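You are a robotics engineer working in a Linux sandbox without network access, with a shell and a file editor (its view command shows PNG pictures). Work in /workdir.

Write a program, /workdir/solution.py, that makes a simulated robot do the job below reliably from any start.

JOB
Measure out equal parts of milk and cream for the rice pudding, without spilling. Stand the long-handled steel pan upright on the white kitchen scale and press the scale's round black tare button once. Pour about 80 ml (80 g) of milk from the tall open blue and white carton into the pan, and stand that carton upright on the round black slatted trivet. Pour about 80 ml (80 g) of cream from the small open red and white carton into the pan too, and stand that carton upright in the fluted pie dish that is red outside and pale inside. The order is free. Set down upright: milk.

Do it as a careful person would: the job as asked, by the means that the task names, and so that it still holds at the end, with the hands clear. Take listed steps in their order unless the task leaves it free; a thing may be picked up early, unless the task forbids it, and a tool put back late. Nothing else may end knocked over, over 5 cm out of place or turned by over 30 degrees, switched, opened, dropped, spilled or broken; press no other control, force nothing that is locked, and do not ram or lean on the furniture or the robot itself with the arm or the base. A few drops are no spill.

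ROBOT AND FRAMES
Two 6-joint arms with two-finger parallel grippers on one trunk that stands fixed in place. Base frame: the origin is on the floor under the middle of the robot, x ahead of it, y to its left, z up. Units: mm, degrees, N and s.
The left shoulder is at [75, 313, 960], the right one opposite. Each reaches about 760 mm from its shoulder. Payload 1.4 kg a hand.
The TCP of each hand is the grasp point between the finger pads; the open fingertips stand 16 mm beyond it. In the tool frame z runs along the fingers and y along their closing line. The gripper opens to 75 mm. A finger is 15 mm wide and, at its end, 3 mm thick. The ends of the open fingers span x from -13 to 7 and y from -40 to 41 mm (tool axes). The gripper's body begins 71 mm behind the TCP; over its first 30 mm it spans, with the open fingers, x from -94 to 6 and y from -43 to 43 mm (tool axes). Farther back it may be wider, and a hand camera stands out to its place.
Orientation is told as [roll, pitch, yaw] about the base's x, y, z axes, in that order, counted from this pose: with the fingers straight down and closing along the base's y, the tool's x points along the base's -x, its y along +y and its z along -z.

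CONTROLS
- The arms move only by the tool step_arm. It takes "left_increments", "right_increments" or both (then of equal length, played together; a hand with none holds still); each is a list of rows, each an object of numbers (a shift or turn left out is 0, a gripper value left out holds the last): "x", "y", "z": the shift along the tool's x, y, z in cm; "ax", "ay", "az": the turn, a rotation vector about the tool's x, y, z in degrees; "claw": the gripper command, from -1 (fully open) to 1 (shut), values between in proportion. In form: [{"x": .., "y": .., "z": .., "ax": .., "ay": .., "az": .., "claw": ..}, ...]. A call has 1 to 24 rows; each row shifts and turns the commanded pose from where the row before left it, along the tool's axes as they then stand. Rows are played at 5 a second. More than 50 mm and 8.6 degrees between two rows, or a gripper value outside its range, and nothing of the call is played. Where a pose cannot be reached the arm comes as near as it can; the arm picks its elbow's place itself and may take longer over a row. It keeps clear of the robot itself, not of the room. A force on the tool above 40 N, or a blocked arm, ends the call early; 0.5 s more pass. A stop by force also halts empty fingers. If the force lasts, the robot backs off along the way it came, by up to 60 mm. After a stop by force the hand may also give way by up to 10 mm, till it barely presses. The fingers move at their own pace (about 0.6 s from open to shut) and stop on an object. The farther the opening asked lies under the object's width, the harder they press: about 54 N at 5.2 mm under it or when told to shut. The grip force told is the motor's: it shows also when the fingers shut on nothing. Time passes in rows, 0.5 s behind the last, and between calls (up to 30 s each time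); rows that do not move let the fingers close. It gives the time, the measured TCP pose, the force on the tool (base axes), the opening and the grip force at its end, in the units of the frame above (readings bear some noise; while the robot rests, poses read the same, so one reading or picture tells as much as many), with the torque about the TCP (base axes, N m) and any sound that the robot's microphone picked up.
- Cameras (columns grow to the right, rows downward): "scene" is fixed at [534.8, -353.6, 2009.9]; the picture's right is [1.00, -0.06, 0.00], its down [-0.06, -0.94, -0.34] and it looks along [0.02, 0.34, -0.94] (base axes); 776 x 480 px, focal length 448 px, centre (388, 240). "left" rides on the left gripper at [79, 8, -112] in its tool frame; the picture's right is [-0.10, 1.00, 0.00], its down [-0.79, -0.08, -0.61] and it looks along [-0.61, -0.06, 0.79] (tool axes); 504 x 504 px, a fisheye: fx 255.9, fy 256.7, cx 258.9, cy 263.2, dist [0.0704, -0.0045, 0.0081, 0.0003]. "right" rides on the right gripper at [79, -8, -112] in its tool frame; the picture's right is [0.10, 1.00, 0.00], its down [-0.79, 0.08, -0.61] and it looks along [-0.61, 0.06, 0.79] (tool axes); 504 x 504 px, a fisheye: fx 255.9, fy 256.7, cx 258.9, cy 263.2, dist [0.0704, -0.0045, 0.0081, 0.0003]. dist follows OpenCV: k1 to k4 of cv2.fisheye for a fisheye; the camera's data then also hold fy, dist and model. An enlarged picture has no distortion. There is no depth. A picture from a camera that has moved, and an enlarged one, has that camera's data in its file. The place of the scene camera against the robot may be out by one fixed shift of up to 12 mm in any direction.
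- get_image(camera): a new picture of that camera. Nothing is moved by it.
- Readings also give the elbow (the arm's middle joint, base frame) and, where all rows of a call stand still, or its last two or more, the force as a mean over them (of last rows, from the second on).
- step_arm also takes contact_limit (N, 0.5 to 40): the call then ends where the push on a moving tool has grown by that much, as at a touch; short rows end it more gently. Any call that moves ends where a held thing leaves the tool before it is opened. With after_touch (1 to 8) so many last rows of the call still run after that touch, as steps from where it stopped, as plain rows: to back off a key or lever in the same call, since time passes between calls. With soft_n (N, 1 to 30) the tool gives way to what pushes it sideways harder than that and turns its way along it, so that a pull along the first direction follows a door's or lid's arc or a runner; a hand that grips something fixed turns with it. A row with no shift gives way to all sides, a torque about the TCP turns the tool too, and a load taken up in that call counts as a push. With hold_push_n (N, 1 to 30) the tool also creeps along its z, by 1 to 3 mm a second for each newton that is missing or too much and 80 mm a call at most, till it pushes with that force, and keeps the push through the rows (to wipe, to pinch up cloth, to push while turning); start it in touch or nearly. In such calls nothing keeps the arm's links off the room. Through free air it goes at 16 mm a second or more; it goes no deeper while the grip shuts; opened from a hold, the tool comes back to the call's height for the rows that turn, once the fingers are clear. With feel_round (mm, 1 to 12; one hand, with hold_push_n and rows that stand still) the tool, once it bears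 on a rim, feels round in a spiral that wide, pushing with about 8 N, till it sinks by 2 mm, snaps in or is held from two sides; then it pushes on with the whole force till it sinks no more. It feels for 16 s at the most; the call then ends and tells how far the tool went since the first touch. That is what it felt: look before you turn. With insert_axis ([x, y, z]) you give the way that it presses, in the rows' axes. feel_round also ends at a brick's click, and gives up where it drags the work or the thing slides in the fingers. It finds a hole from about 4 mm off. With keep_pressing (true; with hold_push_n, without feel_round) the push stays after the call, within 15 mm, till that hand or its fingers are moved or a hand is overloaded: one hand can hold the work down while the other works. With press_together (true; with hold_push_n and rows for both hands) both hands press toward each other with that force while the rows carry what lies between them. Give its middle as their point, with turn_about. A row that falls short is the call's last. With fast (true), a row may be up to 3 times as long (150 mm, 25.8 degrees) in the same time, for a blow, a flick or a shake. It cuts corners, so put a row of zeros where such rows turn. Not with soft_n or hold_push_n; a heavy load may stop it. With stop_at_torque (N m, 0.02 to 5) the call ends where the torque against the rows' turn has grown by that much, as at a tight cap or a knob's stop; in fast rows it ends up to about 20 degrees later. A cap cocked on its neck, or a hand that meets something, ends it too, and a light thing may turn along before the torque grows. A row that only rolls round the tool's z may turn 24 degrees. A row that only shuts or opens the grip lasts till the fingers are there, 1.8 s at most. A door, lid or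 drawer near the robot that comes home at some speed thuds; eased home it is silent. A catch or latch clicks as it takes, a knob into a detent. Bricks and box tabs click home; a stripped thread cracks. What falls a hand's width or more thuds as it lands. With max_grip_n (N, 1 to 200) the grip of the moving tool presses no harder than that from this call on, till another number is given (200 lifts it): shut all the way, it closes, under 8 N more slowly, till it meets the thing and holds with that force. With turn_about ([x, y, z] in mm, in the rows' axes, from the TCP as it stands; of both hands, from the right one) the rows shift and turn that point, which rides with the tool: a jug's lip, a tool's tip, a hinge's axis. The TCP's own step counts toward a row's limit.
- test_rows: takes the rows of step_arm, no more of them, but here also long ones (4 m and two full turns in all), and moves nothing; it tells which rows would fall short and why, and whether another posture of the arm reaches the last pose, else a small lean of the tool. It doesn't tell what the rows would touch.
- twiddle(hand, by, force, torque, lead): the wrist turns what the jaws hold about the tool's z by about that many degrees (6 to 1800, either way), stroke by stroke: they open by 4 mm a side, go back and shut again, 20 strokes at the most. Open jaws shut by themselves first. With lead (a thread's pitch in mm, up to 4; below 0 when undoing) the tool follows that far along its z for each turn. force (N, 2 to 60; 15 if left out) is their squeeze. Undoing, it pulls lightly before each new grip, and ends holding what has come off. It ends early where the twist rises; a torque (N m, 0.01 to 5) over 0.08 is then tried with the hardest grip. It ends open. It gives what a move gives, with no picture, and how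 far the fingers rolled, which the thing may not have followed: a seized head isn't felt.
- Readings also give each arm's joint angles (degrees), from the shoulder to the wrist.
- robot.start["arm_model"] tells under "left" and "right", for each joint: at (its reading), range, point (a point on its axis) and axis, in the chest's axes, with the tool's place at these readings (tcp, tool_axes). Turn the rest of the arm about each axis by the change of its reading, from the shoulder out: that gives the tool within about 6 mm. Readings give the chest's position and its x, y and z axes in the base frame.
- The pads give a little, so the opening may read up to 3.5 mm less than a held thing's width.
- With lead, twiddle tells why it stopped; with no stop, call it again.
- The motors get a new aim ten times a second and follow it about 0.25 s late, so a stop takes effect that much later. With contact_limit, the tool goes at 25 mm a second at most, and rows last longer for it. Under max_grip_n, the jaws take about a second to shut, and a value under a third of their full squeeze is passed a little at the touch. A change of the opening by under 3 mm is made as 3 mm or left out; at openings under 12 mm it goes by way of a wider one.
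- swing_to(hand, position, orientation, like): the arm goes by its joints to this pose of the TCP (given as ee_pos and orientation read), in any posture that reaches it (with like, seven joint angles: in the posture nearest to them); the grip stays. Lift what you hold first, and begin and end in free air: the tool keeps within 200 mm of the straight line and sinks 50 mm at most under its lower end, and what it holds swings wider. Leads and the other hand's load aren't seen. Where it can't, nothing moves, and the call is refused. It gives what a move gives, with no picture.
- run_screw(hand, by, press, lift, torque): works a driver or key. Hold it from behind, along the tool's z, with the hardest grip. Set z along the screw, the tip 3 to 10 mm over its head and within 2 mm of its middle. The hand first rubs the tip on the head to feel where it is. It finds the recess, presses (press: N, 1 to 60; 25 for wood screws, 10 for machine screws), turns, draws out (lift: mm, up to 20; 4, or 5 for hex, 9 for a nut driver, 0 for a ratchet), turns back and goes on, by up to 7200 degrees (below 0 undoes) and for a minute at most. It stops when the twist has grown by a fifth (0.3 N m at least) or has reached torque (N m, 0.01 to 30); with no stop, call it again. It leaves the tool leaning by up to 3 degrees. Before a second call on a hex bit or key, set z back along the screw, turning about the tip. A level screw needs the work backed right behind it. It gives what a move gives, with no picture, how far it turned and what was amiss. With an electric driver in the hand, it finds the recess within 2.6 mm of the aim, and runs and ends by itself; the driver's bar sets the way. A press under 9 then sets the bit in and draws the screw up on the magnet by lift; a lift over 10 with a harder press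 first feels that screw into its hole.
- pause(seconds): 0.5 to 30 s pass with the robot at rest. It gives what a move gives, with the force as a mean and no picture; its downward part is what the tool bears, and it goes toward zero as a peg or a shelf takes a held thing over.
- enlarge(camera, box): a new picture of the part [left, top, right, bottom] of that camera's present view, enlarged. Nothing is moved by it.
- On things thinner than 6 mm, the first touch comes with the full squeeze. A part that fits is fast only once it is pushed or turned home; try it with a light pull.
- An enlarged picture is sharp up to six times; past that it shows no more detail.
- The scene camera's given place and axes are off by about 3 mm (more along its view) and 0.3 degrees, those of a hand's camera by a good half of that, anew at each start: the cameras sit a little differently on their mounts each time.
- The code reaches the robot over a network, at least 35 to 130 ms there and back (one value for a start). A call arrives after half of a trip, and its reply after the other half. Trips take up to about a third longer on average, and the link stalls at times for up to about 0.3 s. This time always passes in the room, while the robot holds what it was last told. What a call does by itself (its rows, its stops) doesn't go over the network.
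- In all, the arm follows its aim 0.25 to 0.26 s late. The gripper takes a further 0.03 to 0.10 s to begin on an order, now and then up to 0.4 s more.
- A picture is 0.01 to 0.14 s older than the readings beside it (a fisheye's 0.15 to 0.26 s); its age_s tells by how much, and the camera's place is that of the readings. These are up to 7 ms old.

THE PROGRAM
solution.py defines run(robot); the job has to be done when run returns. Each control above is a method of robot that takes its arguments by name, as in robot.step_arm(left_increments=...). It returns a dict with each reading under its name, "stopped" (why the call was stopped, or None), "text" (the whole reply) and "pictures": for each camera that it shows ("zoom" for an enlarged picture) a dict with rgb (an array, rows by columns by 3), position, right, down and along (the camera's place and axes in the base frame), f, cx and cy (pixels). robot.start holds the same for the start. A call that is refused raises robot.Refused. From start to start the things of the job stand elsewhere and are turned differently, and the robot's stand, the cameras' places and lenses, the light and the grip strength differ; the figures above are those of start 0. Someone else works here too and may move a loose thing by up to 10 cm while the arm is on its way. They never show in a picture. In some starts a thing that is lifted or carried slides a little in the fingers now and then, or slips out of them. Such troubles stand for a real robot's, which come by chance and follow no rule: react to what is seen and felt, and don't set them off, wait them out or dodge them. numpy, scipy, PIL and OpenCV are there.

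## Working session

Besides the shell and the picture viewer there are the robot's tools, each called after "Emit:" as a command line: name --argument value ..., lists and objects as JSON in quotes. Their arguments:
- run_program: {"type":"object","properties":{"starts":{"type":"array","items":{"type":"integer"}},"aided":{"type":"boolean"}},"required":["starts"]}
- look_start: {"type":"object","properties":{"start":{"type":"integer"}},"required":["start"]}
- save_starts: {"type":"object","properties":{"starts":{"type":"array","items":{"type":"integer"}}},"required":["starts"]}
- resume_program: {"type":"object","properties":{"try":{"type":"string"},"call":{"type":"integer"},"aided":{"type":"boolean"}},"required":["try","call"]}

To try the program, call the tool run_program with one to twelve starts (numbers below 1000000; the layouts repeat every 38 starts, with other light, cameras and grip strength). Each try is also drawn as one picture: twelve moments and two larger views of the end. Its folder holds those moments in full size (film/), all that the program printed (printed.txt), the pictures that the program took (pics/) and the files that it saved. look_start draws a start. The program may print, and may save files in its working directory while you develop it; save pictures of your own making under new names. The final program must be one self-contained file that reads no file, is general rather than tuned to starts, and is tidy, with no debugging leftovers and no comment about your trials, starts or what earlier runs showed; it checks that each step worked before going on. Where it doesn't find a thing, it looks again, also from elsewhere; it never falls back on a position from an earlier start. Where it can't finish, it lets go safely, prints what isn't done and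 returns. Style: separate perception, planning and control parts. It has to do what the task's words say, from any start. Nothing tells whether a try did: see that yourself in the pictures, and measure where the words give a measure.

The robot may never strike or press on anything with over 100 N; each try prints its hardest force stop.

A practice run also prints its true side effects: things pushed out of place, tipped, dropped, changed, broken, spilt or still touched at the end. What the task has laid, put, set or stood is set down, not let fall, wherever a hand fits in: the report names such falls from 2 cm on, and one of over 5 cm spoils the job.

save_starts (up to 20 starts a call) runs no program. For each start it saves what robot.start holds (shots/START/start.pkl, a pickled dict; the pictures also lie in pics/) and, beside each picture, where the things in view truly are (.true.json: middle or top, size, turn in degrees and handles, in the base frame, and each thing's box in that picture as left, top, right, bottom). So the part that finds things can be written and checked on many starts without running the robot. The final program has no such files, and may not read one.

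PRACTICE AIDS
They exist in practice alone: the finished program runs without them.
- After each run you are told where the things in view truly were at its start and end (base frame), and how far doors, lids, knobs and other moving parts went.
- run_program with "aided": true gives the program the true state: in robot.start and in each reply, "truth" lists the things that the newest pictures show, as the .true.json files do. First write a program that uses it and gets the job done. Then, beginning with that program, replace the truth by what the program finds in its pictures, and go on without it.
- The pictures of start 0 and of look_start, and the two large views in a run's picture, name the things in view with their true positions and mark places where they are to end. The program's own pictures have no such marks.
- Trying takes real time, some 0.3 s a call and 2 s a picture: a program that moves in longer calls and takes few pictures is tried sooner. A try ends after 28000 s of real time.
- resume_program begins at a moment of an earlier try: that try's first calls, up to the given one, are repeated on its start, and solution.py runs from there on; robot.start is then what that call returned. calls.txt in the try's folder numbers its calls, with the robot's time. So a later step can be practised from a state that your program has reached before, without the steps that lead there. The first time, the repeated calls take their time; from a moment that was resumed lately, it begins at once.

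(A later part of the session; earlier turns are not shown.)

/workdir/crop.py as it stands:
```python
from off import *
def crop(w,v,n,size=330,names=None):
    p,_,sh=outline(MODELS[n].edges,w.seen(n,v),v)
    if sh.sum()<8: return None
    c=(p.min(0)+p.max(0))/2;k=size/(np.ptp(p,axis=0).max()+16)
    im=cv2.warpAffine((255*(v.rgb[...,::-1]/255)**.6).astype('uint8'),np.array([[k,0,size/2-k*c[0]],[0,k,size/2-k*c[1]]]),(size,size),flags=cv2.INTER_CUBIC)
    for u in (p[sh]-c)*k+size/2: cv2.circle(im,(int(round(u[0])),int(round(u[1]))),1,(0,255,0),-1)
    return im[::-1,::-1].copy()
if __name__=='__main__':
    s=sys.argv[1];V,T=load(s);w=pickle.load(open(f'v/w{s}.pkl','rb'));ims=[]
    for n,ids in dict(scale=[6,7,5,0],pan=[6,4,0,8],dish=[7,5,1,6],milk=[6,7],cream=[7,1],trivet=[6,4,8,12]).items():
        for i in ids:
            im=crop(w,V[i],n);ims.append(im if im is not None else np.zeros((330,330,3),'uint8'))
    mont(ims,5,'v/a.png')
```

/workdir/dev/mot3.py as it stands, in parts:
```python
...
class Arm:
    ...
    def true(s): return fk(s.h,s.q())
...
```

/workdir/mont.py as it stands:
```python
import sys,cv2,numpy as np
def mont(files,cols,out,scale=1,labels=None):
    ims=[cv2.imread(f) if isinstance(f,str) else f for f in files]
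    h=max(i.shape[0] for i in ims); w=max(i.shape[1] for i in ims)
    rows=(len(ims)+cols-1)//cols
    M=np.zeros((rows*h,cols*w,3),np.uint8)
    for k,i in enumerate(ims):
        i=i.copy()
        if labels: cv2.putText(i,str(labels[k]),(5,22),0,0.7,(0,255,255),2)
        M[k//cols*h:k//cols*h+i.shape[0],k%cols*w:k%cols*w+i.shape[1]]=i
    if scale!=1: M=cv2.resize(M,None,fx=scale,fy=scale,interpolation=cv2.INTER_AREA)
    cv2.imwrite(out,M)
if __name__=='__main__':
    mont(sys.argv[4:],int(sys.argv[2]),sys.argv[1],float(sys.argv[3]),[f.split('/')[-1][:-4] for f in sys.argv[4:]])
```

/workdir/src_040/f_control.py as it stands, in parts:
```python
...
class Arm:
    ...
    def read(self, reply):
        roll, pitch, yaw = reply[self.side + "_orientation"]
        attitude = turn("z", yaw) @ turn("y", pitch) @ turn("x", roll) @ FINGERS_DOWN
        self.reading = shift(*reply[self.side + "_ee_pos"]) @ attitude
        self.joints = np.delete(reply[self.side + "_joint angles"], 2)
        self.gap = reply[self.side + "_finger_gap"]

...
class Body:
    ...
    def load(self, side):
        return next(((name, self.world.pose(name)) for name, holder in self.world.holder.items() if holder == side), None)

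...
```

```bash
cd /workdir; grep ' gap ' runs/040_start333/log.txt | head -30; echo; for r in runs/040_start*; do echo $r $(grep ' gap ' $r/log.txt | awk '{print $6}' | head -8); done; cat lg.sh; cat lk.py
```

```text
 57  90.5   gap right 0.0 7.7
101 150.1   gap right 0.0 0.0
163 223.9   gap left 0.0 62.9
198 272.2   gap left 0.0 62.2
240 325.0   gap left 0.0 61.9
282 378.3   gap left 0.0 61.9
325 433.9   gap left 0.0 61.9
368 493.2   gap left 0.0 61.9
414 557.2   gap left 0.0 61.9
456 615.7   gap left 0.0 61.9
498 673.8   gap left 0.0 62.2
541 731.1   gap left 0.0 61.9
583 788.1   gap left 0.0 61.9
625 847.1   gap left 0.0 61.7
667 903.1   gap left 0.0 61.9
709 959.8   gap left 0.0 61.9
751 1015.7   gap left 0.0 61.7
793 1070.9   gap left 0.0 61.7
835 1125.1   gap left 0.0 61.7
877 1179.8   gap left 0.0 61.4
920 1235.1   gap left 0.0 61.4
962 1291.5   gap left 0.0 61.7
998 1342.4   gap left 0.0 61.4

runs/040_start305 7.2 0.0 66.6 53.3
runs/040_start307 6.8 0.0 65.2 54.1
runs/040_start308 6.6 0.0 66.7 53.5
runs/040_start311 7.0 0.0 66.2 53.4
runs/040_start313 7.0 6.3 0.0 65.9 53.6
runs/040_start329 7.4 0.0 66.6 53.6
runs/040_start333 7.7 0.0 62.9 62.2 61.9 61.9 61.9 61.9
runs/040_start334 8.8 0.0 66.5 53.2
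runs/040_start335 6.0 0.0 66.4 54.4
runs/040_start337 5.6 0.0 66.4 52.1
runs/040_start339 7.0 0.0 66.4 53.7
runs/040_start341 7.8 0.0 66.7 53.9
#!/bin/bash
# lg.sh run from to : brief log
awk -v a=${2:-0} -v b=${3:-9999} '$1>=a && $1<=b' /workdir/runs/$1/log.txt | grep -v -e '  tilt ' -e ' gap left\| gap right' | sed -e 's/ cpu[0-9.]*$//' -e 's/  */ /g' -e 's/\. / /g' -e 's/\[ /[/g' -e 's/ -\?0 -\?0 -\?0 \?\]/]/g' | cut -c1-${W:-230}
"""look at recorded looks"""
import sys;sys.path.insert(0,'/workdir/dev')
from wrap import *
from off import draw
from crop import crop
from mont import mont
import glob
def get(run,n):
    f=glob.glob(f'/workdir/runs/{run}/looks/{n}.pkl')[0];d=pickle.load(open(f,'rb'))
    return unworld(d['w']),[unpack(v) for v in d['v']],d.get('truth')
def looks(run): return sorted(f.split('/')[-1][:-4] for f in glob.glob(f'/workdir/runs/{run}/looks/???.pkl'))
if __name__=='__main__':
    run=sys.argv[1];ims=[]
    for a in sys.argv[2:]:
        n,*rest=a.split(':');w,V,T=get(run,n)
        for v in V:
            if rest and rest[0] and v.side[0] not in rest[0]: continue
            if len(rest)>1:
                im=crop(w,v,rest[1],400)
                if im is None: continue
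            else: im=draw(w,v,list(w.anchor))[::-1,::-1].copy()
            cv2.putText(im,n+v.side[0],(5,20),0,.6,(0,255,255),2);ims.append(im)
    mont(ims,min(len(ims),3),'v/a.png')
```

```bash
cd /workdir; cat runs/040_start333/printed.txt | cut -c1-400 | tail -30; python3 lk.py 040_start333 158:l 162:l 197:l 997:l; ls runs/040_start333/looks | tail -5; ls shots | head -50 | tr '\n' ' '
```

```text
Stopped: cannot see the milk.
Not done: the milk is not on the trivet; the cream is not on the dish; 0 g of milk are measured out, not 80 g; 0 g of cream are measured out, not 80 g.
981.pkl
985.pkl
989.pkl
993.pkl
997.pkl
0 1 10 11 12 13 14 15 16 17 18 19 2 20 21 22 23 24 25 26 27 28 29 3 30 31 32 33 34 35 36 37 39 4 5 6 7 8 9 
```

View /workdir/v/a.png

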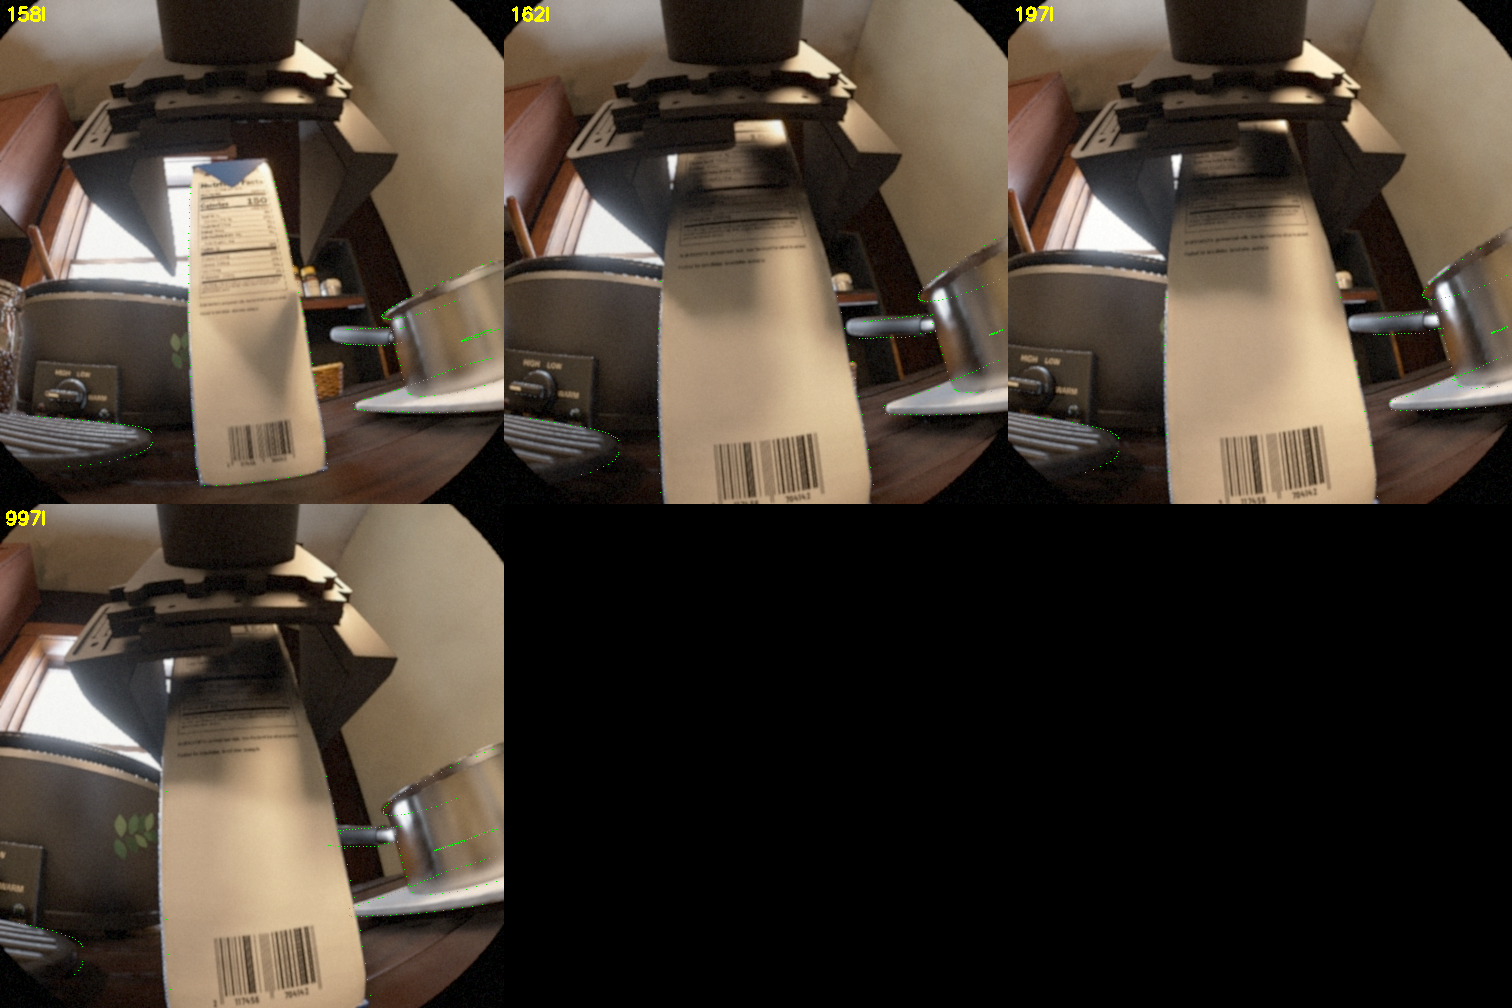

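```bash
cd /workdir; python3 - <<'E'
import json,glob
for s in [0,3,29,12,20]:
    f=glob.glob(f'shots/{s}/**/*scene*.true.json',recursive=True)
    d=json.load(open(f[0]))
    d=d if isinstance(d,list) else d.get('things',d)
    for t in d:
        if 'milk' in t['name'] or 'cream' in t['name']: print(s,t)
E
cat runs/0[23]*/log.txt | grep ' gap [lr]' | awk '$6>58{print $6}' | sort -n | uniq -c | tr '\n' ';'; echo; cat runs/0[23]*/log.txt | grep ' gap [lr]' | awk '$6>40&&$6<58{print $6}' | sort -n | uniq -c | tr '\n' ';'
```

```text
0 {'name': 'milk pan', 'centre': [488.0, 326.0, 949.0], 'size': [288.0, 145.0, 98.0], 'yaw': 90.0, 'tilt': 0, 'foot_top_z': [900.0, 998.0], 'handles': [[485.0, 411.0, 976.0]], 'box': [328, 86, 383, 195]}
0 {'name': 'milk carton', 'centre': [633.0, 146.0, 1016.0], 'size': [69.0, 69.0, 233.0], 'yaw': -35.0, 'tilt': 0, 'foot_top_z': [900.0, 1133.0], 'box': [396, 147, 439, 221]}
0 {'name': 'heavy cream carton', 'centre': [537.0, -383.0, 966.0], 'size': [57.0, 57.0, 133.0], 'yaw': 95.0, 'tilt': 0, 'foot_top_z': [900.0, 1033.0], 'box': [376, 404, 405, 437]}
3 {'name': 'milk pan', 'centre': [433.0, 275.0, 949.0], 'size': [288.0, 145.0, 98.0], 'yaw': 90.0, 'tilt': 0, 'foot_top_z': [900.0, 998.0], 'handles': [[430.0, 360.0, 976.0]], 'box': [280, 217, 378, 282]}
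3 {'name': 'milk carton', 'centre': [573.0, 73.0, 1016.0], 'size': [69.0, 69.0, 233.0], 'yaw': -71.0, 'tilt': 0, 'foot_top_z': [900.0, 1133.0], 'box': [398, 144, 438, 236]}
3 {'name': 'heavy cream carton', 'centre': [392.0, -242.0, 966.0], 'size': [57.0, 57.0, 133.0], 'yaw': 20.0, 'tilt': 0, 'foot_top_z': [900.0, 1033.0], 'box': [527, 267, 591, 324]}
29 {'name': 'milk pan', 'centre': [424.0, 227.0, 949.0], 'size': [288.0, 145.0, 98.0], 'yaw': 85.0, 'tilt': 0, 'foot_top_z': [900.0, 998.0], 'handles': [[428.0, 313.0, 976.0]], 'box': [408, 280, 488, 349]}
29 {'name': 'milk carton', 'centre': [603.0, 117.0, 1016.0], 'size': [69.0, 69.0, 233.0], 'yaw': 175.0, 'tilt': 0, 'foot_top_z': [900.0, 1133.0], 'box': [321, 209, 364, 340]}
29 {'name': 'heavy cream carton', 'centre': [407.0, -275.0, 966.0], 'size': [57.0, 57.0, 133.0], 'yaw': 145.0, 'tilt': 0, 'foot_top_z': [900.0, 1033.0], 'box': [388, 195, 418, 254]}
12 {'name': 'milk pan', 'centre': [483.0, 325.0, 949.0], 'size': [288.0, 145.0, 98.0], 'yaw': 90.0, 'tilt': 0, 'foot_top_z': [900.0, 998.0], 'handles': [[480.0, 410.0, 976.0]], 'box': [190, 294, 326, 364]}
12 {'name': 'milk carton', 'centre': [618.0, 169.0, 1016.0], 'size': [69.0, 69.0, 233.0], 'yaw': -155.0, 'tilt': 0, 'foot_top_z': [900.0, 1133.0], 'box': [317, 217, 358, 309]}
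12 {'name': 'heavy cream carton', 'centre': [511.0, -262.0, 966.0], 'size': [57.0, 57.0, 133.0], 'yaw': -68.0, 'tilt': 0, 'foot_top_z': [900.0, 1033.0], 'box': [505, 292, 555, 353]}
20 {'name': 'milk pan', 'centre': [483.0, 225.0, 949.0], 'size': [288.0, 145.0, 98.0], 'yaw': 90.0, 'tilt': 0, 'foot_top_z': [900.0, 998.0], 'handles': [[480.0, 310.0, 976.0]], 'box': [349, 297, 453, 413]}
20 {'name': 'milk carton', 'centre': [628.0, 38.0, 1016.0], 'size': [69.0, 69.0, 233.0], 'yaw': -13.0, 'tilt': 0, 'foot_top_z': [900.0, 1133.0], 'box': [289, 172, 354, 329]}
20 {'name': 'heavy cream carton', 'centre': [496.0, -290.0, 966.0], 'size': [57.0, 57.0, 133.0], 'yaw': 24.0, 'tilt': 0, 'foot_top_z': [900.0, 1033.0], 'box': [423, 181, 458, 252]}
      1 62.7;      1 63.6;      1 64.4;      1 64.6;      1 65.2;      1 65.3;      2 65.5;      1 65.6;      2 65.7;      2 65.8;      1 66.0;      5 66.1;      8 66.2;      4 66.3;      7 66.4;     11 66.5;      8 66.6;      2 66.7;      2 66.8;      1 67.0;      1 69.8;      1 70.7;      1 70.8;      1 72.5;
      1 52.0;      2 52.1;      1 52.2;      1 52.3;      4 52.4;      1 52.7;      1 53.1;      3 53.2;      2 53.3;      2 53.4;      2 53.5;      4 53.6;      3 53.7;     15 53.8;      5 53.9;     10 54.0;      2 54.1;
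```

```bash
cd /workdir; grep ' gap [lr]' runs/0*/log.txt | awk '($NF>56&&$NF<65.3)||$NF>67.2' | grep -v 333
```

```text
runs/015_start3/log.txt:157 191.6   gap left 0.0 65.1
runs/018_start27/log.txt:226 283.4   gap left 0.0 64.0
runs/019_start40/log.txt:159 218.5   gap left 0.0 65.1
runs/019_start46/log.txt:159 206.8   gap left 0.0 63.6
runs/019_start52/log.txt:178 235.4   gap left 0.0 58.5
runs/023_start67/log.txt:162 211.1   gap left 0.0 62.7
runs/028_start117/log.txt:161 210.4   gap left 0.0 65.2
runs/028_start125/log.txt:159 225.2   gap left 0.0 70.8
runs/028_start131/log.txt:159 215.1   gap left 0.0 70.7
runs/028_start131/log.txt:343 386.9   gap left 0.0 72.5
runs/028_start131/log.txt:385 442.6   gap left 0.0 69.8
runs/028_start141/log.txt:155 212.1   gap left 0.0 64.4
runs/031_start230/log.txt:276 356.3   gap left 0.0 64.6
runs/034_start274/log.txt:210 284.6   gap left 0.0 63.6
runs/040_start307/log.txt:161 221.0   gap left 0.0 65.2
```

```bash
cd /workdir; W=200 ./lg.sh 019_start52 165 215; echo; W=200 ./lg.sh 023_start67 155 180; tail -2 runs/023_start67/printed.txt;  tail -2 runs/019_start52/printed.txt; grep -n 'gaps\|grips_squarely' src_0*/*.py | grep -v 'self.gaps()\|body.gaps()\|def gaps' | cut -c1-200 | head -30
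```

```text
166 222.4 trim left off [0.1 -0.6 4.9] bias [-0.1 -0.2 0 -0.2 -0.2 -0.2] F0.0
169 223.6 look dis 60:98 mil 137:115 cre 56:114 sca 116:96 pan 148:61/49/48 tri 54:88 
172 227.9 trim left off [1.5 -0.5 -1.3] bias [-0.4 0.2 -0.5 0.1 -0.5 -0.2] F0.0
175 229.0 look dis 60:99 mil 128:117 cre 56:115 sca 117:95 pan 151:50/46/45 tri 54:101 
180 241.0 !!! Lost milk
180 241.0 FIND milk
187 247.4 !!! Lost milk
187 247.4 look dis 60:100 mil 153:56/69/107/53 cre 71:116 sca 118:91 pan 150:44/46/45 tri 63:102 dis 60:98 mil 153:52/69/108/58 cre 71:117 sca 118:97 pan 150:54/50/49 tri 63:103 Dmil[-18.4 4.4 0.1 -0.
187 247.4 FIND milk
190 250.1 look dis 60:98 mil 171:109 cre 71:117 sca 118:97 pan 150:52/48/48 tri 64:100 
190 250.1 route left (481 161 1026|-25 6 0) (459 148 1107|-24 54 0)
195 259.9 look dis 96:99 mil 166:109 cre 108:111 sca 181:100 pan 177:60/59/58 tri 94:68/111/114 Dtri[-4.3 -3.8 -0.1 0 -0.3 0 ] Dl[1.8 0.6 -0.5]
195 259.9 route left (461 149 1107|-24 54 0) (437 46 1107|-25 54 0)
199 264.3 look dis 101:101 mil 134:107 cre 114:108 sca 192:102 pan 191:85 tri 69:101 Dtri[0.4 2.7 -0]
199 264.3 found mil 301:107/108/107
199 264.3 TAKE milk
199 264.3 grip 7.8 left (0 4 130|-90 6 0)
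199 264.3 PARK right
199 264.3 route left (437 46 1106|-25 54 0) (446 95 1103|-32 38 0) (510 192 1041|-59 6 0)
203 273.0 look dis 98:98 mil 159:111 cre 110:112 sca 185:103 pan 188:103 tri 62:96 
207 279.1 look dis 58:100 mil 154:108 cre 78:106 sca 128:93 pan 116:40/32/67 tri 47:118 Dtri[-0.3 -2.5 0.1]
210 284.3 trim left off [-1.2 -0.5 -0.5] bias [-0.1 -0.3 0.3 -0.1 0 -0.1] F0.0
213 285.3 look dis 58:99 mil 145:105 cre 80:101 sca 135:94 pan 119:39/33/33 tri 31:104 

156 204.0 trim left off [0.6 -0.2 -0.2] bias [0 -0.1 -0.2 -0.2 0 -0.2] F0.0
159 205.1 look dis 68:100 mil 132:111 cre 59:122 sca 105:97 pan 124:97 tri 60:88 
166 213.8 bear left off [2.7 0.4 4.8] F2.0
170 219.1 trim left off [-0.4 -0.1 -2.8] bias [-0 -0.1 0.1 -0.1 0.1 0.1] F1.9
173 220.1 look PRI 0:100 dis 68:98 cre 59:109 sca 91:93 pan 123:95 tri 33:80/77/54/71/46 Dtri[-1.6 1.4 0 -0 0 0.1] held[604 119 937|-5 l1.0] F1.9 gap62.7 true tilt 2
173 220.1 POUR milk [276 75 66.] 123.0
173 220.1 route right (304 -256 1193|11 46 0) (533 -211 1134|59 30 0)
177 226.5 look PRI 0:100 dis 27:69/72/0/0/0/0/0 cre 0:0 sca 111:95 pan 161:105 tri 33:49/83/45/31 Dpan[1.7 -1.2 -0.1 -0 0 -0.1] held[604 119 938|-5 l0.8] F1.9 gap62.7 true tilt 2
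178 226.5 weigh 0
178 226.5 route left (604 118 1059|-5 6 0) (580 77 1071|-9 6 0)
Done: 83 g of milk and 80 g of cream are in the pan.
Stopped: cannot see the pan.
Not done: the milk is not on the trivet; the cream is not on the dish; 0 g of milk are measured out, not 80 g; 0 g of cream are measured out, not 80 g.
src_015/c_perception.py:28:    def __init__(self, side, picture, mount, joints, gaps):
src_015/c_perception.py:29:        self.side, self.mount, self.gaps = side, mount, gaps
src_015/c_perception.py:72:        inner = self.gaps[self.side] / 2
src_015/c_perception.py:326:    gaps = ball_distance(rays, arm_balls(world.frames(far, view.joints[far]), view.gaps[far]))
src_015/c_perception.py:328:        gaps = np.minimum(gaps, MODELS[thing].distance(world.placed(thing, view), rays) + 11.0 * (thing == name))
src_015/c_perception.py:329:    return np.repeat(gaps.min(0) > 0.0, 3)[:len(MODELS[name].edges)]
src_015/e_planning.py:30:    things; the arm stays between that and the robot. joints and gaps are the
src_015/e_planning.py:34:    def __init__(self, world, side, counter, joints, gaps, partner=None):
src_015/e_planning.py:36:        self.world, self.side, self.neighbour = world, side, arm_balls(frames, gaps[other(side)])
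src_015/e_planning.py:37:        self.partner = partner or Room(world, other(side), counter, joints, gaps, self)
src_015/e_planning.py:65:            gaps = points[..., 2] - COUNTER if name == "counter" else MODELS[name].distance(self.things[name], points)
src_015/e_planning.py:67:                gaps[:, :working] = np.inf
src_015/e_planning.py:68:            nearest = np.minimum(nearest, gaps)
src_015/e_planning.py:133:        gaps = (ball_distance(balls[..., :3], neighbours) - balls[..., 3]).min(1)
src_015/e_planning.py:134:        costs[np.isfinite(costs)] += np.where(gaps > 45.0, ((70.0 - gaps).clip(0) / 12.0) ** 2, np.inf)
src_019/c_perception.py:33:    def __init__(self, side, picture, joints, gaps):
src_019/c_perception.py:34:        self.side, self.joints, self.gaps = side, joints, gaps
src_019/c_perception.py:78:        inner = self.gaps[self.side] / 2
src_019/c_perception.py:362:    gaps = ball_distance(rays, arm_balls(world.frames(far, view.joints[far]), view.gaps[far]))
src_019/c_perception.py:364:        gaps = np.minimum(gaps, MODELS[thing].distance(world.placed(thing, view), rays) + 11.0 * (thing == name))
src_019/c_perception.py:365:    return gaps.min(0) > 0.0
src_019/e_planning.py:30:    things; the arm stays between that and the robot. joints and gaps are the
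src_019/e_planning.py:34:    def __init__(self, world, side, counter, joints, gaps, partner=None):
src_019/e_planning.py:36:        self.world, self.side, self.neighbour = world, side, arm_balls(frames, gaps[other(side)])
src_019/e_planning.py:37:        self.partner = partner or Room(world, other(side), counter, joints, gaps, self)
src_019/e_planning.py:65:            gaps = points[..., 2] - COUNTER if name == "counter" else MODELS[name].distance(self.things[name], points)
src_019/e_planning.py:67:                gaps[:, :working] = np.inf
src_019/e_planning.py:68:            nearest = np.minimum(nearest, gaps)
src_019/e_planning.py:134:        gaps = (ball_distance(balls[..., :3], neighbours) - balls[..., 3]).min(1)
src_019/e_planning.py:135:        costs[np.isfinite(costs)] += np.where(gaps > 50.0, ((75.0 - gaps).clip(0) / 12.0) ** 2, np.inf)
```

```bash
cd /workdir; cat src/e_planning.py
```

```text
# ---------------------------------------------------------------------------
# Planning
# ---------------------------------------------------------------------------

JOINT_MIN = np.array([-110.0, -75.0, 22.0, -82.0, 8.0, -116.0])
JOINT_MAX = np.array([110.0, 110.0, 165.0, 84.0, 172.0, 116.0])
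OWN_GROUND = np.array([(-100.0, -580.0), (450.0, -580.0), (450.0, 580.0), (-100.0, 580.0)])
COLUMNS = np.array([(-20.0, 0.0, 90.0), (60.0, 300.0, 70.0), (60.0, -300.0, 70.0)])
TIGHT, ROOMY, ELBOW_ROOM, LIFT, STANDOFF, SAFE_LAG = 5.0, 30.0, 32.0, 45.0, 40.0, 60.0
TILTS = np.array([0.0, 18.0, 35.0, 50.0, 65.0, 80.0, 92.0, 102.0, 109.0, 116.0, 123.0, 130.0])
CARTON_GRIPS = {"milk": ((115, 14), (115, 6), (130, 14), (130, 6), (115, 24), (130, 34)),
                "cream": ((78, 22), (86, 16), (70, 28), (94, 12), (100, 7), (86, 30), (62, 34))}
HOVER = {"counter": LIFT, "scale": 30.0, "trivet": 30.0, "dish": 62.0}


def footprints(world):
    """Points of the counter that the job's things show to be free of other things."""
    points = [carry(world.pose(name), MODELS[name].skin) for name in world.resting()]
    if "scale" in world.anchor:
        points.append(carry(world.pose("scale"), PLATFORM + [(250.0, -40.0, 0.0), (250.0, 40.0, 0.0)]))
    return np.vstack(points)[:, :2]


class Room:
    """All that one arm has to keep clear of.

    counter holds points whose hull lies on the counter and is free of unknown
    things; the arm stays between that and the robot. joints and gaps are the
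    present readings of both arms.
    """

    def __init__(self, world, side, counter, joints, gaps, partner=None):
        frames = world.frames(other(side), joints[other(side)])
        self.world, self.side, self.neighbour = world, side, arm_balls(frames, gaps[other(side)])
        self.partner = partner or Room(world, other(side), counter, joints, gaps, self)
        self.things = {name: frames[-1] @ world.pose(name) if name in world.holder else world.pose(name)
                       for name in world.anchor if world.holder.get(name) != side}
        self.counter, self.fence = ConvexHull(counter), ConvexHull(np.vstack([OWN_GROUND, counter])).equations

    def overhang(self, points):
        """How far points lie outside the known part of the counter."""
        return (points @ self.counter.equations[:, :2].T + self.counter.equations[:, 2]).max(-1)

    def balls(self, joints, gap, load=None):
        """The balls of the arm, after those of its load; a load is (name, pose in the tool's frame)."""
        frames = self.world.frames(self.side, joints)
        balls = arm_balls(frames, gap)
        if load:
            skin = np.pad(carry(load[1], MODELS[load[0]].skin), ((0, 0), (0, 1)))
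            balls = np.concatenate([place_balls(frames[-1], skin), balls], -2)
        return balls

    def _clearance(self, joints, gap, load, touched):
        balls = self.balls(joints, gap, load)
        points, working = balls[..., :3], len(MODELS[load[0]].skin) if load else FINGER_BALLS
        fence = -(points[..., :2] @ self.fence[:, :2].T + self.fence[:, 2]).max(-1)
        nearest = np.minimum(fence + 15.0, ball_distance(points, self.neighbour[COARSE_BALLS]) - ELBOW_ROOM)
        for x, y, radius in COLUMNS:
            nearest[:, :-6] = np.minimum(nearest[:, :-6], length(points[:, :-6, :2] - (x, y)) - radius)
        for name in ("counter", *self.things):
            if load and name == load[0]:
                continue
            gaps = points[..., 2] - COUNTER if name == "counter" else MODELS[name].distance(self.things[name], points)
            if name in touched:
                gaps[:, :working] = np.inf
            nearest = np.minimum(nearest, gaps)
        return (nearest - balls[..., 3]).min(-1)

    def measure(self, tools, gap, load=None, touched=(), whole=0):
        """Clearance in mm and the joints' slack in degrees at tool poses.

        The load, or else the fingers, may touch the things named in touched.
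        With whole, paths whose first so many poses are not all in reach are skipped.
        """
        joints = self.world.joints(self.side, tools)
        slack = np.nan_to_num(np.minimum(joints - JOINT_MIN, JOINT_MAX - joints).min(-1), nan=-1.0)
        usable = slack > 0
        if whole:
            usable &= usable[..., :whole].all(-1, keepdims=True)
        clearance, chosen = np.full(slack.shape, -999.0), joints[usable]
        if len(chosen):
            parts = np.array_split(chosen, len(chosen) // 400 + 1)
            clearance[usable] = np.concatenate([self._clearance(part, gap, load, touched) for part in parts])
        return clearance, slack

    def strain(self, tools, load):
        """A cost for poses at which a loaded tool hangs so far from its command that the arm may count as blocked."""
        joints = self.world.joints(self.side, tools)
        sag = WEIGHTS[load[0]] * give(self.side, joints, carry(load[1], MASS_CENTRES[load[0]])[0])
        lag = length((arm_frames(self.side, joints - sag)[-1] - tools)[..., :3, 3])
        return np.nan_to_num(((lag - SAFE_LAG).clip(0) / 2.5) ** 2)

    def cost(self, tools, gap, load=None, touched=(), whole=0):
        """How cramped and strained tool poses are; infinite where they are impossible."""
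        clearance, slack = self.measure(tools, gap, load, touched, whole)
        possible, cost = clearance > TIGHT, np.full(slack.shape, np.inf)
        tools, clearance, slack = tools[possible], clearance[possible], slack[possible]
        elbow = np.minimum(np.nan_to_num(arm_joints(self.side, tools), nan=10.0), self.world.joints(self.side, tools))[:, 2]
        cost[possible] = (((ROOMY - clearance).clip(0) / 8.0) ** 2 + ((15.0 - slack).clip(0) / 7.0) ** 2
                          + ((42.0 - elbow).clip(0) / 5.0) ** 2 + (self.strain(tools, load) if load else 0.0))
        return cost

    def display_lookouts(self):
        return Lookouts(self, carry(self.things["scale"], DISPLAY[None])[0], (28.0, 38.0, 48.0, 60.0), (10.0, -8.0))

    def facing(self, point):
        """The heading from this arm's shoulder to a point."""
        return heading(point[:2] - COLUMNS[1 + SIDES.index(self.side), :2])


class Lookouts:
    """Tool poses from which an arm's camera has a clear sight of a point.

    rises are the angles of the sight over the counter, and the tool points lower by one of two dips.
    """

    def __init__(self, room, target, rises, dips):
        azimuth, rise, distance, twist, dip = table(
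            np.arange(-120.0, 121.0, 12.0), rises, (270.0, 330.0, 400.0, 470.0), (0.0, -25.0, 25.0), dips)
        eyes = target - distance[:, None] * hand_pose(yaw=azimuth, dip=rise)[:, :3, 2]
        tools = hand_pose(*eyes.T, azimuth + twist, (rise + dip).clip(max=75.0)) @ shift(*-LENS)
        costs = room.cost(tools, OPENING) + (distance / np.sin(np.radians(rise)) / 400.0) ** 2
        chosen = np.arange(0, len(costs), 6) + costs.reshape(-1, 6).argmin(1)
        chosen = chosen[costs[chosen] < 9.0]
        self.tools, self.costs = tools[chosen], costs[chosen]
        self.rays = between(target, eyes[chosen], np.linspace(0.1, 1.0, 14))
        self.balls = room.balls(room.world.joints(room.side, self.tools), OPENING)[:, COARSE_BALLS]
        self.sight = np.full(len(chosen), np.inf)
        for name, pose in room.things.items():
            if len(chosen) and MODELS[name].distance(pose, target[None])[0] > 10.0:
                self.sight = np.minimum(self.sight, MODELS[name].distance(pose, self.rays).min(0) + 15.0)

    def rank(self, screens, neighbours):
        """The cost of the best lookout, and the good ones in order, given balls that hide and balls to keep off."""
        if not len(self.tools):
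            return np.inf, []
        screens, neighbours = (balls.reshape(-1, 4)[::2] for balls in (screens, neighbours))
        sight = np.minimum(self.sight, ball_distance(self.rays, screens).min(0))
        costs = self.costs + np.where(sight > 20.0, ((50.0 - sight).clip(0) / 10.0) ** 2, np.inf)
        balls = self.balls[np.isfinite(costs)]
        gaps = (ball_distance(balls[..., :3], neighbours) - balls[..., 3]).min(1)
        costs[np.isfinite(costs)] += np.where(gaps > 50.0, ((75.0 - gaps).clip(0) / 12.0) ** 2, np.inf)
        chosen = []
        for k in costs.argsort()[:np.isfinite(costs).sum()]:
            if len(chosen) < 4 and all(length(self.rays[3, k] - self.rays[3, j]) > 25.0 for j in chosen):
                chosen.append(k)
        return costs.min(), list(self.tools[chosen])


SWEEP = np.array([1.0, 1.0, 1.0, 3.0, 3.0, 2.0])


def span(start, end):
    """The length of a move between hand states, with turns counted by their sweep."""
    return length((end - start) * SWEEP)


def shortest_chain(states, tolls, passable):
    """The numbers of the states on the cheapest way from the first to the second, or None.

    A link is only tested once it lies on the cheapest way.
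    """
    count = len(states)
    spans, near = cKDTree(states * SWEEP).query(states * SWEEP, min(count, 18))
    firsts = np.repeat(np.arange(count), near.shape[1])
    links = csr_matrix((spans.ravel() * (tolls[firsts] + tolls[near.ravel()]), (firsts, near.ravel())), (count, count))
    links, tested = links.maximum(links.T), {}
    for _ in range(300):
        costs, before = dijkstra(links, indices=0, return_predecessors=True)
        if costs[1] > 1e6:
            break
        chain = [1]
        while chain[0]:
            chain.insert(0, before[chain[0]])
        for a, b in set(zip(chain, chain[1:])) - set(tested):
            tested[a, b] = passable(states[a], states[b])
            if not tested[a, b]:
                links[a, b] = links[b, a] = 1e7
        if all(tested[link] for link in zip(chain, chain[1:])):
            return chain
    return None


def tighten(states, price, passable, nudges):
    """Make a way cheaper by dropping and nudging its inner states."""
    states = list(states)
    for turn_number, nudge in enumerate(nudges):
        if len(states) > 2:
            k = 1 + turn_number % (len(states) - 2)
            before, state, after = states[k - 1:k + 2]
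            now = price(before, state) + price(state, after)
            if price(before, after) < now + 40.0 and passable(before, after):
                del states[k]
            elif (price(before, state + nudge) + price(state + nudge, after) < now
                  and passable(before, state + nudge) and passable(state + nudge, after)):
                states[k] = state + nudge
    return np.array(states)


def route(room, start, goal, gap, load, random):
    """Hand states from one tool pose to another, joined by straight moves through free room.

    A load is kept low and over the counter where that is possible.
    """
    ends = np.array([hand_state(start), hand_state(goal)])
    spare = room.measure(np.array([start, goal]), gap, load)[0].clip(-100.0) - 3.0
    wide = np.array([190.0, 190.0, 30.0, 40.0, 0.0 if load else 20.0, 0.0])

    def free(states):
        allowed = (spare + 0.2 * length(states[:, None, :3] - ends[:, :3])).min(1).clip(max=margin)
        return room.measure(hand_pose(*states.T), gap, load)[0] >= allowed

    def passable(a, b):
        return free(between(a, b, np.linspace(0.0, 1.0, int(span(a, b) / 14.0) + 3)[1:])).all()

    def tolls(states):
        if not load:
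            return np.ones(len(states))
        tools, rise = hand_pose(*states.T), states[:, 2] - ends[:, 2].max()
        overhang = room.overhang((tools @ load[1])[:, :2, 3])
        return 1.0 + rise.clip(0) / 40.0 + (overhang.clip(0) / 20.0) ** 2 + room.strain(tools, load) / 5.0

    def price(a, b):
        return span(a, b) * tolls(between(a, b, np.linspace(0.0, 1.0, 9))).mean()

    for margin, count in ((ROOMY - 4.0, 2500), (20.0, 7000), (13.0, 12000)):
        if passable(*ends):
            return ends
        states = random.uniform(ends.min(0) - wide, ends.max(0) + wide, (count, 6))
        states[:, 2] += (150.0 if load else 220.0) * random.random(count) ** 2
        nearby = np.repeat(ends, 100, 0) + random.normal(0.0, 0.2, (200, 6)) * wide + (0, 0, 25, 0, 0, 0)
        states = np.vstack([nearby, states])
        states = np.vstack([ends, states[free(states)]])
        chain = shortest_chain(states, tolls(states), passable)
        if chain:
            return tighten(states[chain], price, passable, random.normal(0.0, 0.12, (400 if load else 60, 6)) * wide)
    raise Setback(f"the {room.side} arm finds no free way")


def grips(name, faces=4):
    """Tool poses in a thing's frame that hold it, and how unwelcome each is.

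    The pan is pinched at its rim, away from its handle and its lip. A carton
    is taken by two faces.
    """
    if name == "pan":
        place, hand, dip = table(np.r_[45:226:10, 315], (-1.0, 1.0), (22.0, 27.0, 35.0))
        poses = (turn("z", place + 90.0 * hand) @ shift(5.5, -62.8 * hand, 61.0)
                 @ turn("x", 10.0 * hand) @ hand_pose(dip=dip))
        return poses, abs(dip - 27.0) / 3.0
    face, k = table(90.0 * np.arange(faces), np.arange(len(CARTON_GRIPS[name])))
    height, dip = np.array(CARTON_GRIPS[name], float)[k].T
    return turn("z", face) @ hand_pose(-4.0, 0.0, height, dip=dip), 0.25 * k


def opening(name):
    return 34.0 if name == "pan" else OPENING


def ways_out(name, held):
    """Shifts in a gripping tool's frame that just take its open fingers clear of the thing."""
    grip = inverse(held)
    if name == "pan":
        return [42.0 * held[:3, 2]]
    back = -UP * (MODELS[name].width / 2 + 28.0) / length(grip[:2, 2])
    return [back] if name == "milk" else [back, held[:3, 2] * (MODELS[name].lip[2] + 24.0 - grip[2, 3])]


def drawn_back(tool, way, beyond):
    """A gripping tool drawn back along a way out, and farther by so many mm."""
    return tool @ shift(*np.multiply.outer(way, 1.0 + np.asarray(beyond) / length(way)))


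def plan_way_out(room, name, pose, held, beyond):
    """The cost of the best way out from a grip on a thing that stands at a pose, and that way."""
    things, ways = room.things, ways_out(name, held)
    room.things = {**things, name: pose}
    tools = [drawn_back(pose @ inverse(held), way, (-length(way), 0.0, beyond)) for way in ways]
    costs = room.cost(np.array(tools), opening(name), None, (name,), 3).max(1) + 0.5 * np.arange(len(ways))
    room.things = things
    return costs.min(), ways[costs.argmin()]


def handling_cost(room, name, poses, held, stand=None):
    """The cost of leaving a thing at each pose on a stand or, with no stand, of taking it from there."""
    touched = ("counter", stand) if stand else ("counter", *room.things)
    tools = shift(z=np.array([0.0, HOVER.get(stand, LIFT)])) @ (poses @ inverse(held))[:, None]
    cost = room.cost(tools, MODELS[name].width, (name, held), touched, 2).max(1)
    for k in np.flatnonzero(np.isfinite(cost)):
        cost[k] = max(cost[k], plan_way_out(room, name, poses[k], held, 20.0 if stand else STANDOFF)[0])
    return cost


def plan_stand(room, name, held, stand):
    """The cost of standing a held thing on its stand, and its pose there in the stand's frame."""
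    base = room.things[stand]
    facing = room.facing(base[:3, 3]) - heading(base[:3, 0])
    if stand == "scale":
        yaw, offset = table(np.arange(-70.0, 71.0, 7.0), (0.0, 12.0, 24.0))
        poses = shift(*PLATFORM) @ turn("z", facing) @ shift(-offset) @ turn("z", yaw - facing)
        unwelcome = (yaw / 22.0) ** 2 + (offset / 10.0) ** 2
    else:
        offsets, height = ((0.0, 20.0, 35.0, 50.0), DISH_FLOOR) if stand == "dish" else ((0.0, 12.0, 24.0), TRIVET_TOP)
        azimuth, offset = table(facing + np.arange(-75.0, 76.0, 12.5), offsets)
        poses = turn("z", azimuth) @ shift(-offset, 0.0, height) @ turn("z", -heading(inverse(held)[:3, 2]))
        unwelcome = 3.0 * (offset / offsets[-1]) ** 2
    costs = unwelcome + handling_cost(room, name, base @ poses, held, stand)
    return costs.min(), poses[costs.argmin()]


def pouring(name, pan, way, tilts):
    """Poses of a carton tilted over the pan; way is (heading of the pour, the carton's spin, lip's height)."""
    model, (direction, spin, height) = MODELS[name], way
    attitude, angle = turn("z", direction) @ turn("y", tilts), np.radians(tilts)
    lowest = model.lip[2] * np.cos(angle) + (0.55 * model.width - model.lip[0]) * np.sin(angle)
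    z = np.maximum(PAN_HEIGHT + height + np.interp(tilts, (50.0, 70.0, 90.0), (42.0, 14.0, 0.0)), lowest + LIFT - 10.0)
    before = np.interp(tilts, (0.0, 50.0, 90.0), (135.0, 32.0, 18.0))
    lip = shift(*pan[:3, 3]) @ turn("z", direction) @ shift(-before, 0.0, z) @ turn("z", -direction)
    return lip @ attitude @ shift(*-model.lip) @ turn("z", spin)


def plan_pour(room, name, held):
    """The best way to pour from a held carton as cost, way, greatest tilt and the poses for the watching hand."""
    model, pan, load = MODELS[name], room.things["pan"], (name, held)
    direction, twist, height = table(np.arange(0.0, 360.0, 12.0), (-90, -75, -60, -40, 40, 60, 75, 90),
                                     (40.0, 52.0, 66.0, 82.0))
    ways = np.c_[direction, twist - heading(inverse(held)[:3, 2]), height]
    cartons = pouring(name, pan, ways.T[:, :, None], TILTS)
    tools = cartons @ inverse(held)
    costs = room.cost(tools, model.width, load, (), np.sum(TILTS < 105.0))
    likely = np.isfinite(costs[:, 0])
    lips = (cartons[likely] @ turn("z", -ways[likely, 1:2]) @ shift(*model.lip))[..., None, :3, 3]
    stream = carry(inverse(tools[likely]), lips - np.outer(np.arange(0.0, 120.0, 8.0), UP))
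    dry = ball_distance(stream, hand_balls(model.width)).min(-1) + np.interp(TILTS, (50.0, 80.0), (20.0, 0.0))
    costs[likely] += np.where(dry > 5.0, ((20.0 - dry).clip(0) / 6.0) ** 2, np.inf)
    left_inside = model.width / 2000.0 * (model.width / 2 - 11.0) ** 2 / np.tan(np.radians((TILTS - 90.0).clip(0.1)))
    costs = np.maximum.accumulate(costs, axis=1) + np.where(TILTS > 100.0, (left_inside / 16.0) ** 2, np.inf)
    costs += ((height[:, None] - 40.0) / 16.0) ** 2
    best = np.inf, None, None, None
    for k in costs.min(1).argsort():
        if costs[k].min() + 1.0 >= best[0]:
            break
        last = costs[k].argmin()
        sweep = room.balls(room.world.joints(room.side, tools[k, :last + 1]), model.width, load)
        watching, lookouts = room.partner.display_lookouts.rank(sweep[3:], sweep)
        best = min(best, (costs[k, last] + watching, ways[k], TILTS[last], lookouts), key=lambda entry: entry[0])
    return best


def onward_cost(room, name, held, stand, pour):
    """The cost of what is to be done with a held thing."""
    cost = plan_stand(room, name, held, stand)[0] if stand in room.things else 0.0
    if pour and np.isfinite(cost):
        cost += plan_pour(room, name, held)[0]
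    return cost


def plan_grip(first, name, stand, pour):
    """The cost, arm and grip that best serve to take a thing, pour from it if need be and stand it."""
    (poses, unwelcome), best = grips(name), (np.inf, None, None)
    for room in (first, first.partner):
        costs = unwelcome + [handling_cost(room, name, room.things[name][None], inverse(grip))[0] for grip in poses]
        for k in costs.argsort():
            if costs[k] < best[0]:
                cost = costs[k] + onward_cost(room, name, inverse(poses[k]), stand, pour)
                best = min(best, (cost, room.side, poses[k]), key=lambda entry: entry[0])
    return best


def plan_spot(room, name, held, stand=None, pour=False):
    """The cost of leaving a held thing on a free spot from where it can be taken better, and its pose there."""
    x, y = table(*map(np.arange, room.counter.min_bound, room.counter.max_bound, (35.0, 35.0)))
    free = room.overhang(np.c_[x, y]) < -25.0
    for rival in set(room.things) - {name}:
        free &= MODELS[rival].distance(room.things[rival], np.c_[x, y, np.full(len(x), COUNTER + 9.0)]) > 55.0
    spot, yaw = table(np.flatnonzero(free), np.arange(0.0, 360.0, 15.0))
    poses = shift(x[spot], y[spot], COUNTER) @ turn("z", yaw)
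    costs = handling_cost(room, name, poses, held, "counter")
    costs += length(poses[:, :2, 3] - room.partner.things[name][:2, 3]) / 100.0
    poses, costs = poses[np.isfinite(costs)], costs[np.isfinite(costs)]
    if stand and len(poses):
        options = [(unwelcome + onward_cost(taker, name, inverse(grip), stand, pour), taker, grip)
                   for taker in (room, room.partner) for grip, unwelcome in zip(*grips(name, faces=1))]
        onward, taker, grip = min(options, key=lambda entry: entry[0])
        ways = turn("z", np.arange(0.0, 360.0, MODELS[name].symmetry)) @ grip
        costs += onward + np.min([handling_cost(taker, name, poses, inverse(way)) for way in ways], 0)
    return (costs.min(), poses[costs.argmin()]) if len(poses) else (np.inf, None)


def over_button(scale, press, heights):
    """Tool poses over the tare button: straight up at first, then back along the fingers."""
    return shift(z=np.minimum(heights, 14.0)) @ scale @ press @ shift(z=np.minimum(14.0 - heights, 0.0))


def plan_press(room):
    """The cost of pressing the tare button, and the tool's pose for it in the scale's frame."""
    scale = room.things["scale"]
    yaw, dip = table(np.arange(-90.0, 91.0, 10.0), (32.0, 40.0, 48.0, 55.0, 62.0))
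    poses = hand_pose(*BUTTON, yaw, dip) @ shift(*-FINGERTIP)
    tools = over_button(scale, poses[:, None], np.array([0.0, 14.0, 40.0, 80.0]))
    costs = room.cost(tools, 0.0, None, ("counter", "scale")).max(1) + ((dip - 55.0) / 10.0) ** 2
    costs += (wrap(yaw + heading(scale[:3, 0]) - room.facing(scale[:3, 3])) / 30.0) ** 2
    return costs.min(), poses[costs.argmin()]
```

```bash
cd /workdir; python3 - <<'E'
import glob,re,json,numpy as np
rows=[]
for r in sorted(glob.glob('runs/0[234]*_start*')):
    try: L=open(r+'/log.txt').read().split('\n')
    except: continue
    s=int(r.split('start')[1].split('_')[0]);lay=s%38
    f=glob.glob(f'shots/{lay}/**/*scene*.true.json',recursive=True)
    d=json.load(open(f[0]));d=d if isinstance(d,list) else d.get('things',d)
    yaw=[t['yaw'] for t in d if t['name']=='milk carton']
    if not yaw: continue
    take=None;head=None;grip=None
    for l in L:
        if 'TAKE' in l: take=l.split()[-1]
        if take=='milk':
            if ' grip ' in l: grip=l.split('(')[-1]
            if 'route left' in l or 'route right' in l: head=float(l.split('|')[-1].split()[0])
            if ' gap left' in l or ' gap right' in l:
                rows.append(((head-yaw[0]+180)%360-180,float(l.split()[-1]),r[5:],lay,grip));break
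for x in sorted(rows): print('%5.0f %.1f %s L%d %s'%x)
E
```

```text
 -180 66.1 028_start123 L9 -4 0 115|0 6 0)
 -180 66.2 034_start281 L15 -4 0 115|0 6 0)
 -180 66.5 028_start115 L1 0 4 115|-90 6 0)
 -180 66.5 028_start150 L36 -4 0 115|0 6 0)
 -180 66.5 031_start204 L14 0 4 115|-90 6 0)
 -180 66.6 031_start235 L7 -4 0 115|0 6 0)
 -179 62.7 023_start67 L29 -4 0 115|0 6 0)
 -179 62.9 040_start333 L29 -4 0 115|0 6 0)
 -179 66.1 034_start272 L6 0 4 115|-90 6 0)
 -179 66.4 024_start33 L33 0 4 115|-90 6 0)
 -179 66.4 034_start278 L12 -4 0 115|0 6 0)
 -179 66.4 040_start337 L33 0 4 115|-90 6 0)
 -179 66.6 040_start305 L1 0 4 115|-90 6 0)
 -178 65.9 040_start313 L9 -4 0 115|0 6 0)
  -91 64.6 031_start230 L2 0 4 115|-90 6 0)
  -91 66.2 024_start54 L16 0 4 115|-90 6 0)
  -91 66.4 024_start37 L37 0 4 130|-90 6 0)
  -91 66.4 040_start339 L35 -4 0 115|0 6 0)
  -90 66.5 031_start206 L16 0 4 115|-90 6 0)
  -90 66.6 023_start24 L24 -4 0 115|0 6 0)
  -89 66.4 024_start35 L35 -4 0 115|0 6 0)
  -89 66.5 031_start220 L30 -4 0 115|0 6 0)
  -88 66.5 040_start334 L30 -4 0 115|0 6 0)
  -88 66.6 024_start68 L30 0 4 115|-90 6 0)
  -88 66.7 034_start290 L24 -4 0 115|0 6 0)
   -2 66.3 028_start114 L0 0 4 115|-90 6 0)
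   -2 66.5 028_start152 L0 0 4 115|-90 6 0)
   -2 66.6 023_start26 L26 0 4 115|-90 6 0)
   -2 66.7 040_start341 L37 -4 0 130|0 6 0)
   -1 65.5 023_start32 L32 0 4 115|-90 6 0)
   -1 65.6 031_start222 L32 0 4 115|-90 6 0)
   -1 65.7 024_start70 L32 0 4 115|-90 6 0)
   -1 65.7 028_start108 L32 0 4 115|-90 6 0)
   -1 65.8 031_start207 L17 -4 0 115|0 6 0)
   -1 65.8 032_start208 L18 -4 0 115|0 6 0)
   -1 66.2 024_start61 L23 -4 0 130|0 6 0)
   -1 66.2 034_start285 L19 0 4 115|-90 6 0)
   -1 66.3 023_start19 L19 0 4 115|-90 6 0)
   -1 66.3 023_start23 L23 -4 0 130|0 6 0)
   -1 66.5 028_start102 L26 0 4 115|-90 6 0)
   -1 70.7 028_start131 L17 -4 0 115|0 6 0)
    0 66.1 031_start213 L23 -4 0 130|0 6 0)
    0 66.6 024_start42 L4 -4 0 115|0 6 0)
    0 66.6 031_start232 L4 -4 0 115|0 6 0)
    0 66.7 040_start308 L4 -4 0 115|0 6 0)
    1 65.5 024_start56 L18 -4 0 115|0 6 0)
    1 66.5 034_start271 L5 -4 0 115|0 6 0)
    2 66.6 034_start286 L20 0 4 115|-90 6 0)
    2 66.8 023_start20 L20 0 4 115|-90 6 0)
    3 65.3 023_start18 L18 -4 0 130|0 6 0)
   85 65.2 040_start307 L3 -4 0 130|0 6 0)
   87 65.2 028_start117 L3 -4 0 130|0 6 0)
   87 67.0 024_start63 L25 0 4 115|-90 6 0)
   88 66.4 023_start31 L31 -4 0 115|0 6 0)
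   88 66.4 031_start201 L11 0 4 115|-90 6 0)
   88 66.6 040_start329 L25 0 4 115|-90 6 0)
   88 66.8 034_start287 L21 -4 0 115|0 6 0)
   88 70.8 028_start125 L11 0 4 115|-90 6 0)
   89 66.2 028_start127 L13 -4 0 130|0 6 0)
   89 66.3 034_start288 L22 0 4 115|-90 6 0)
   89 66.4 023_start22 L22 0 4 115|-90 6 0)
   89 66.4 040_start335 L31 -4 0 115|0 6 0)
   89 66.5 034_start276 L10 0 4 115|-90 6 0)
   90 66.2 034_start294 L28 -4 0 115|0 6 0)
   90 66.5 023_start28 L28 -4 0 115|0 6 0)
   90 66.6 023_start21 L21 -4 0 115|0 6 0)
   91 63.6 034_start274 L8 -4 0 115|0 6 0)
  102 66.7 031_start215 L25 0 4 115|-90 6 0)
  178 64.4 028_start141 L27 -4 0 115|0 6 0)
  178 66.1 024_start34 L34 0 4 115|-90 6 0)
  179 66.2 040_start311 L7 -4 0 115|0 6 0)
```

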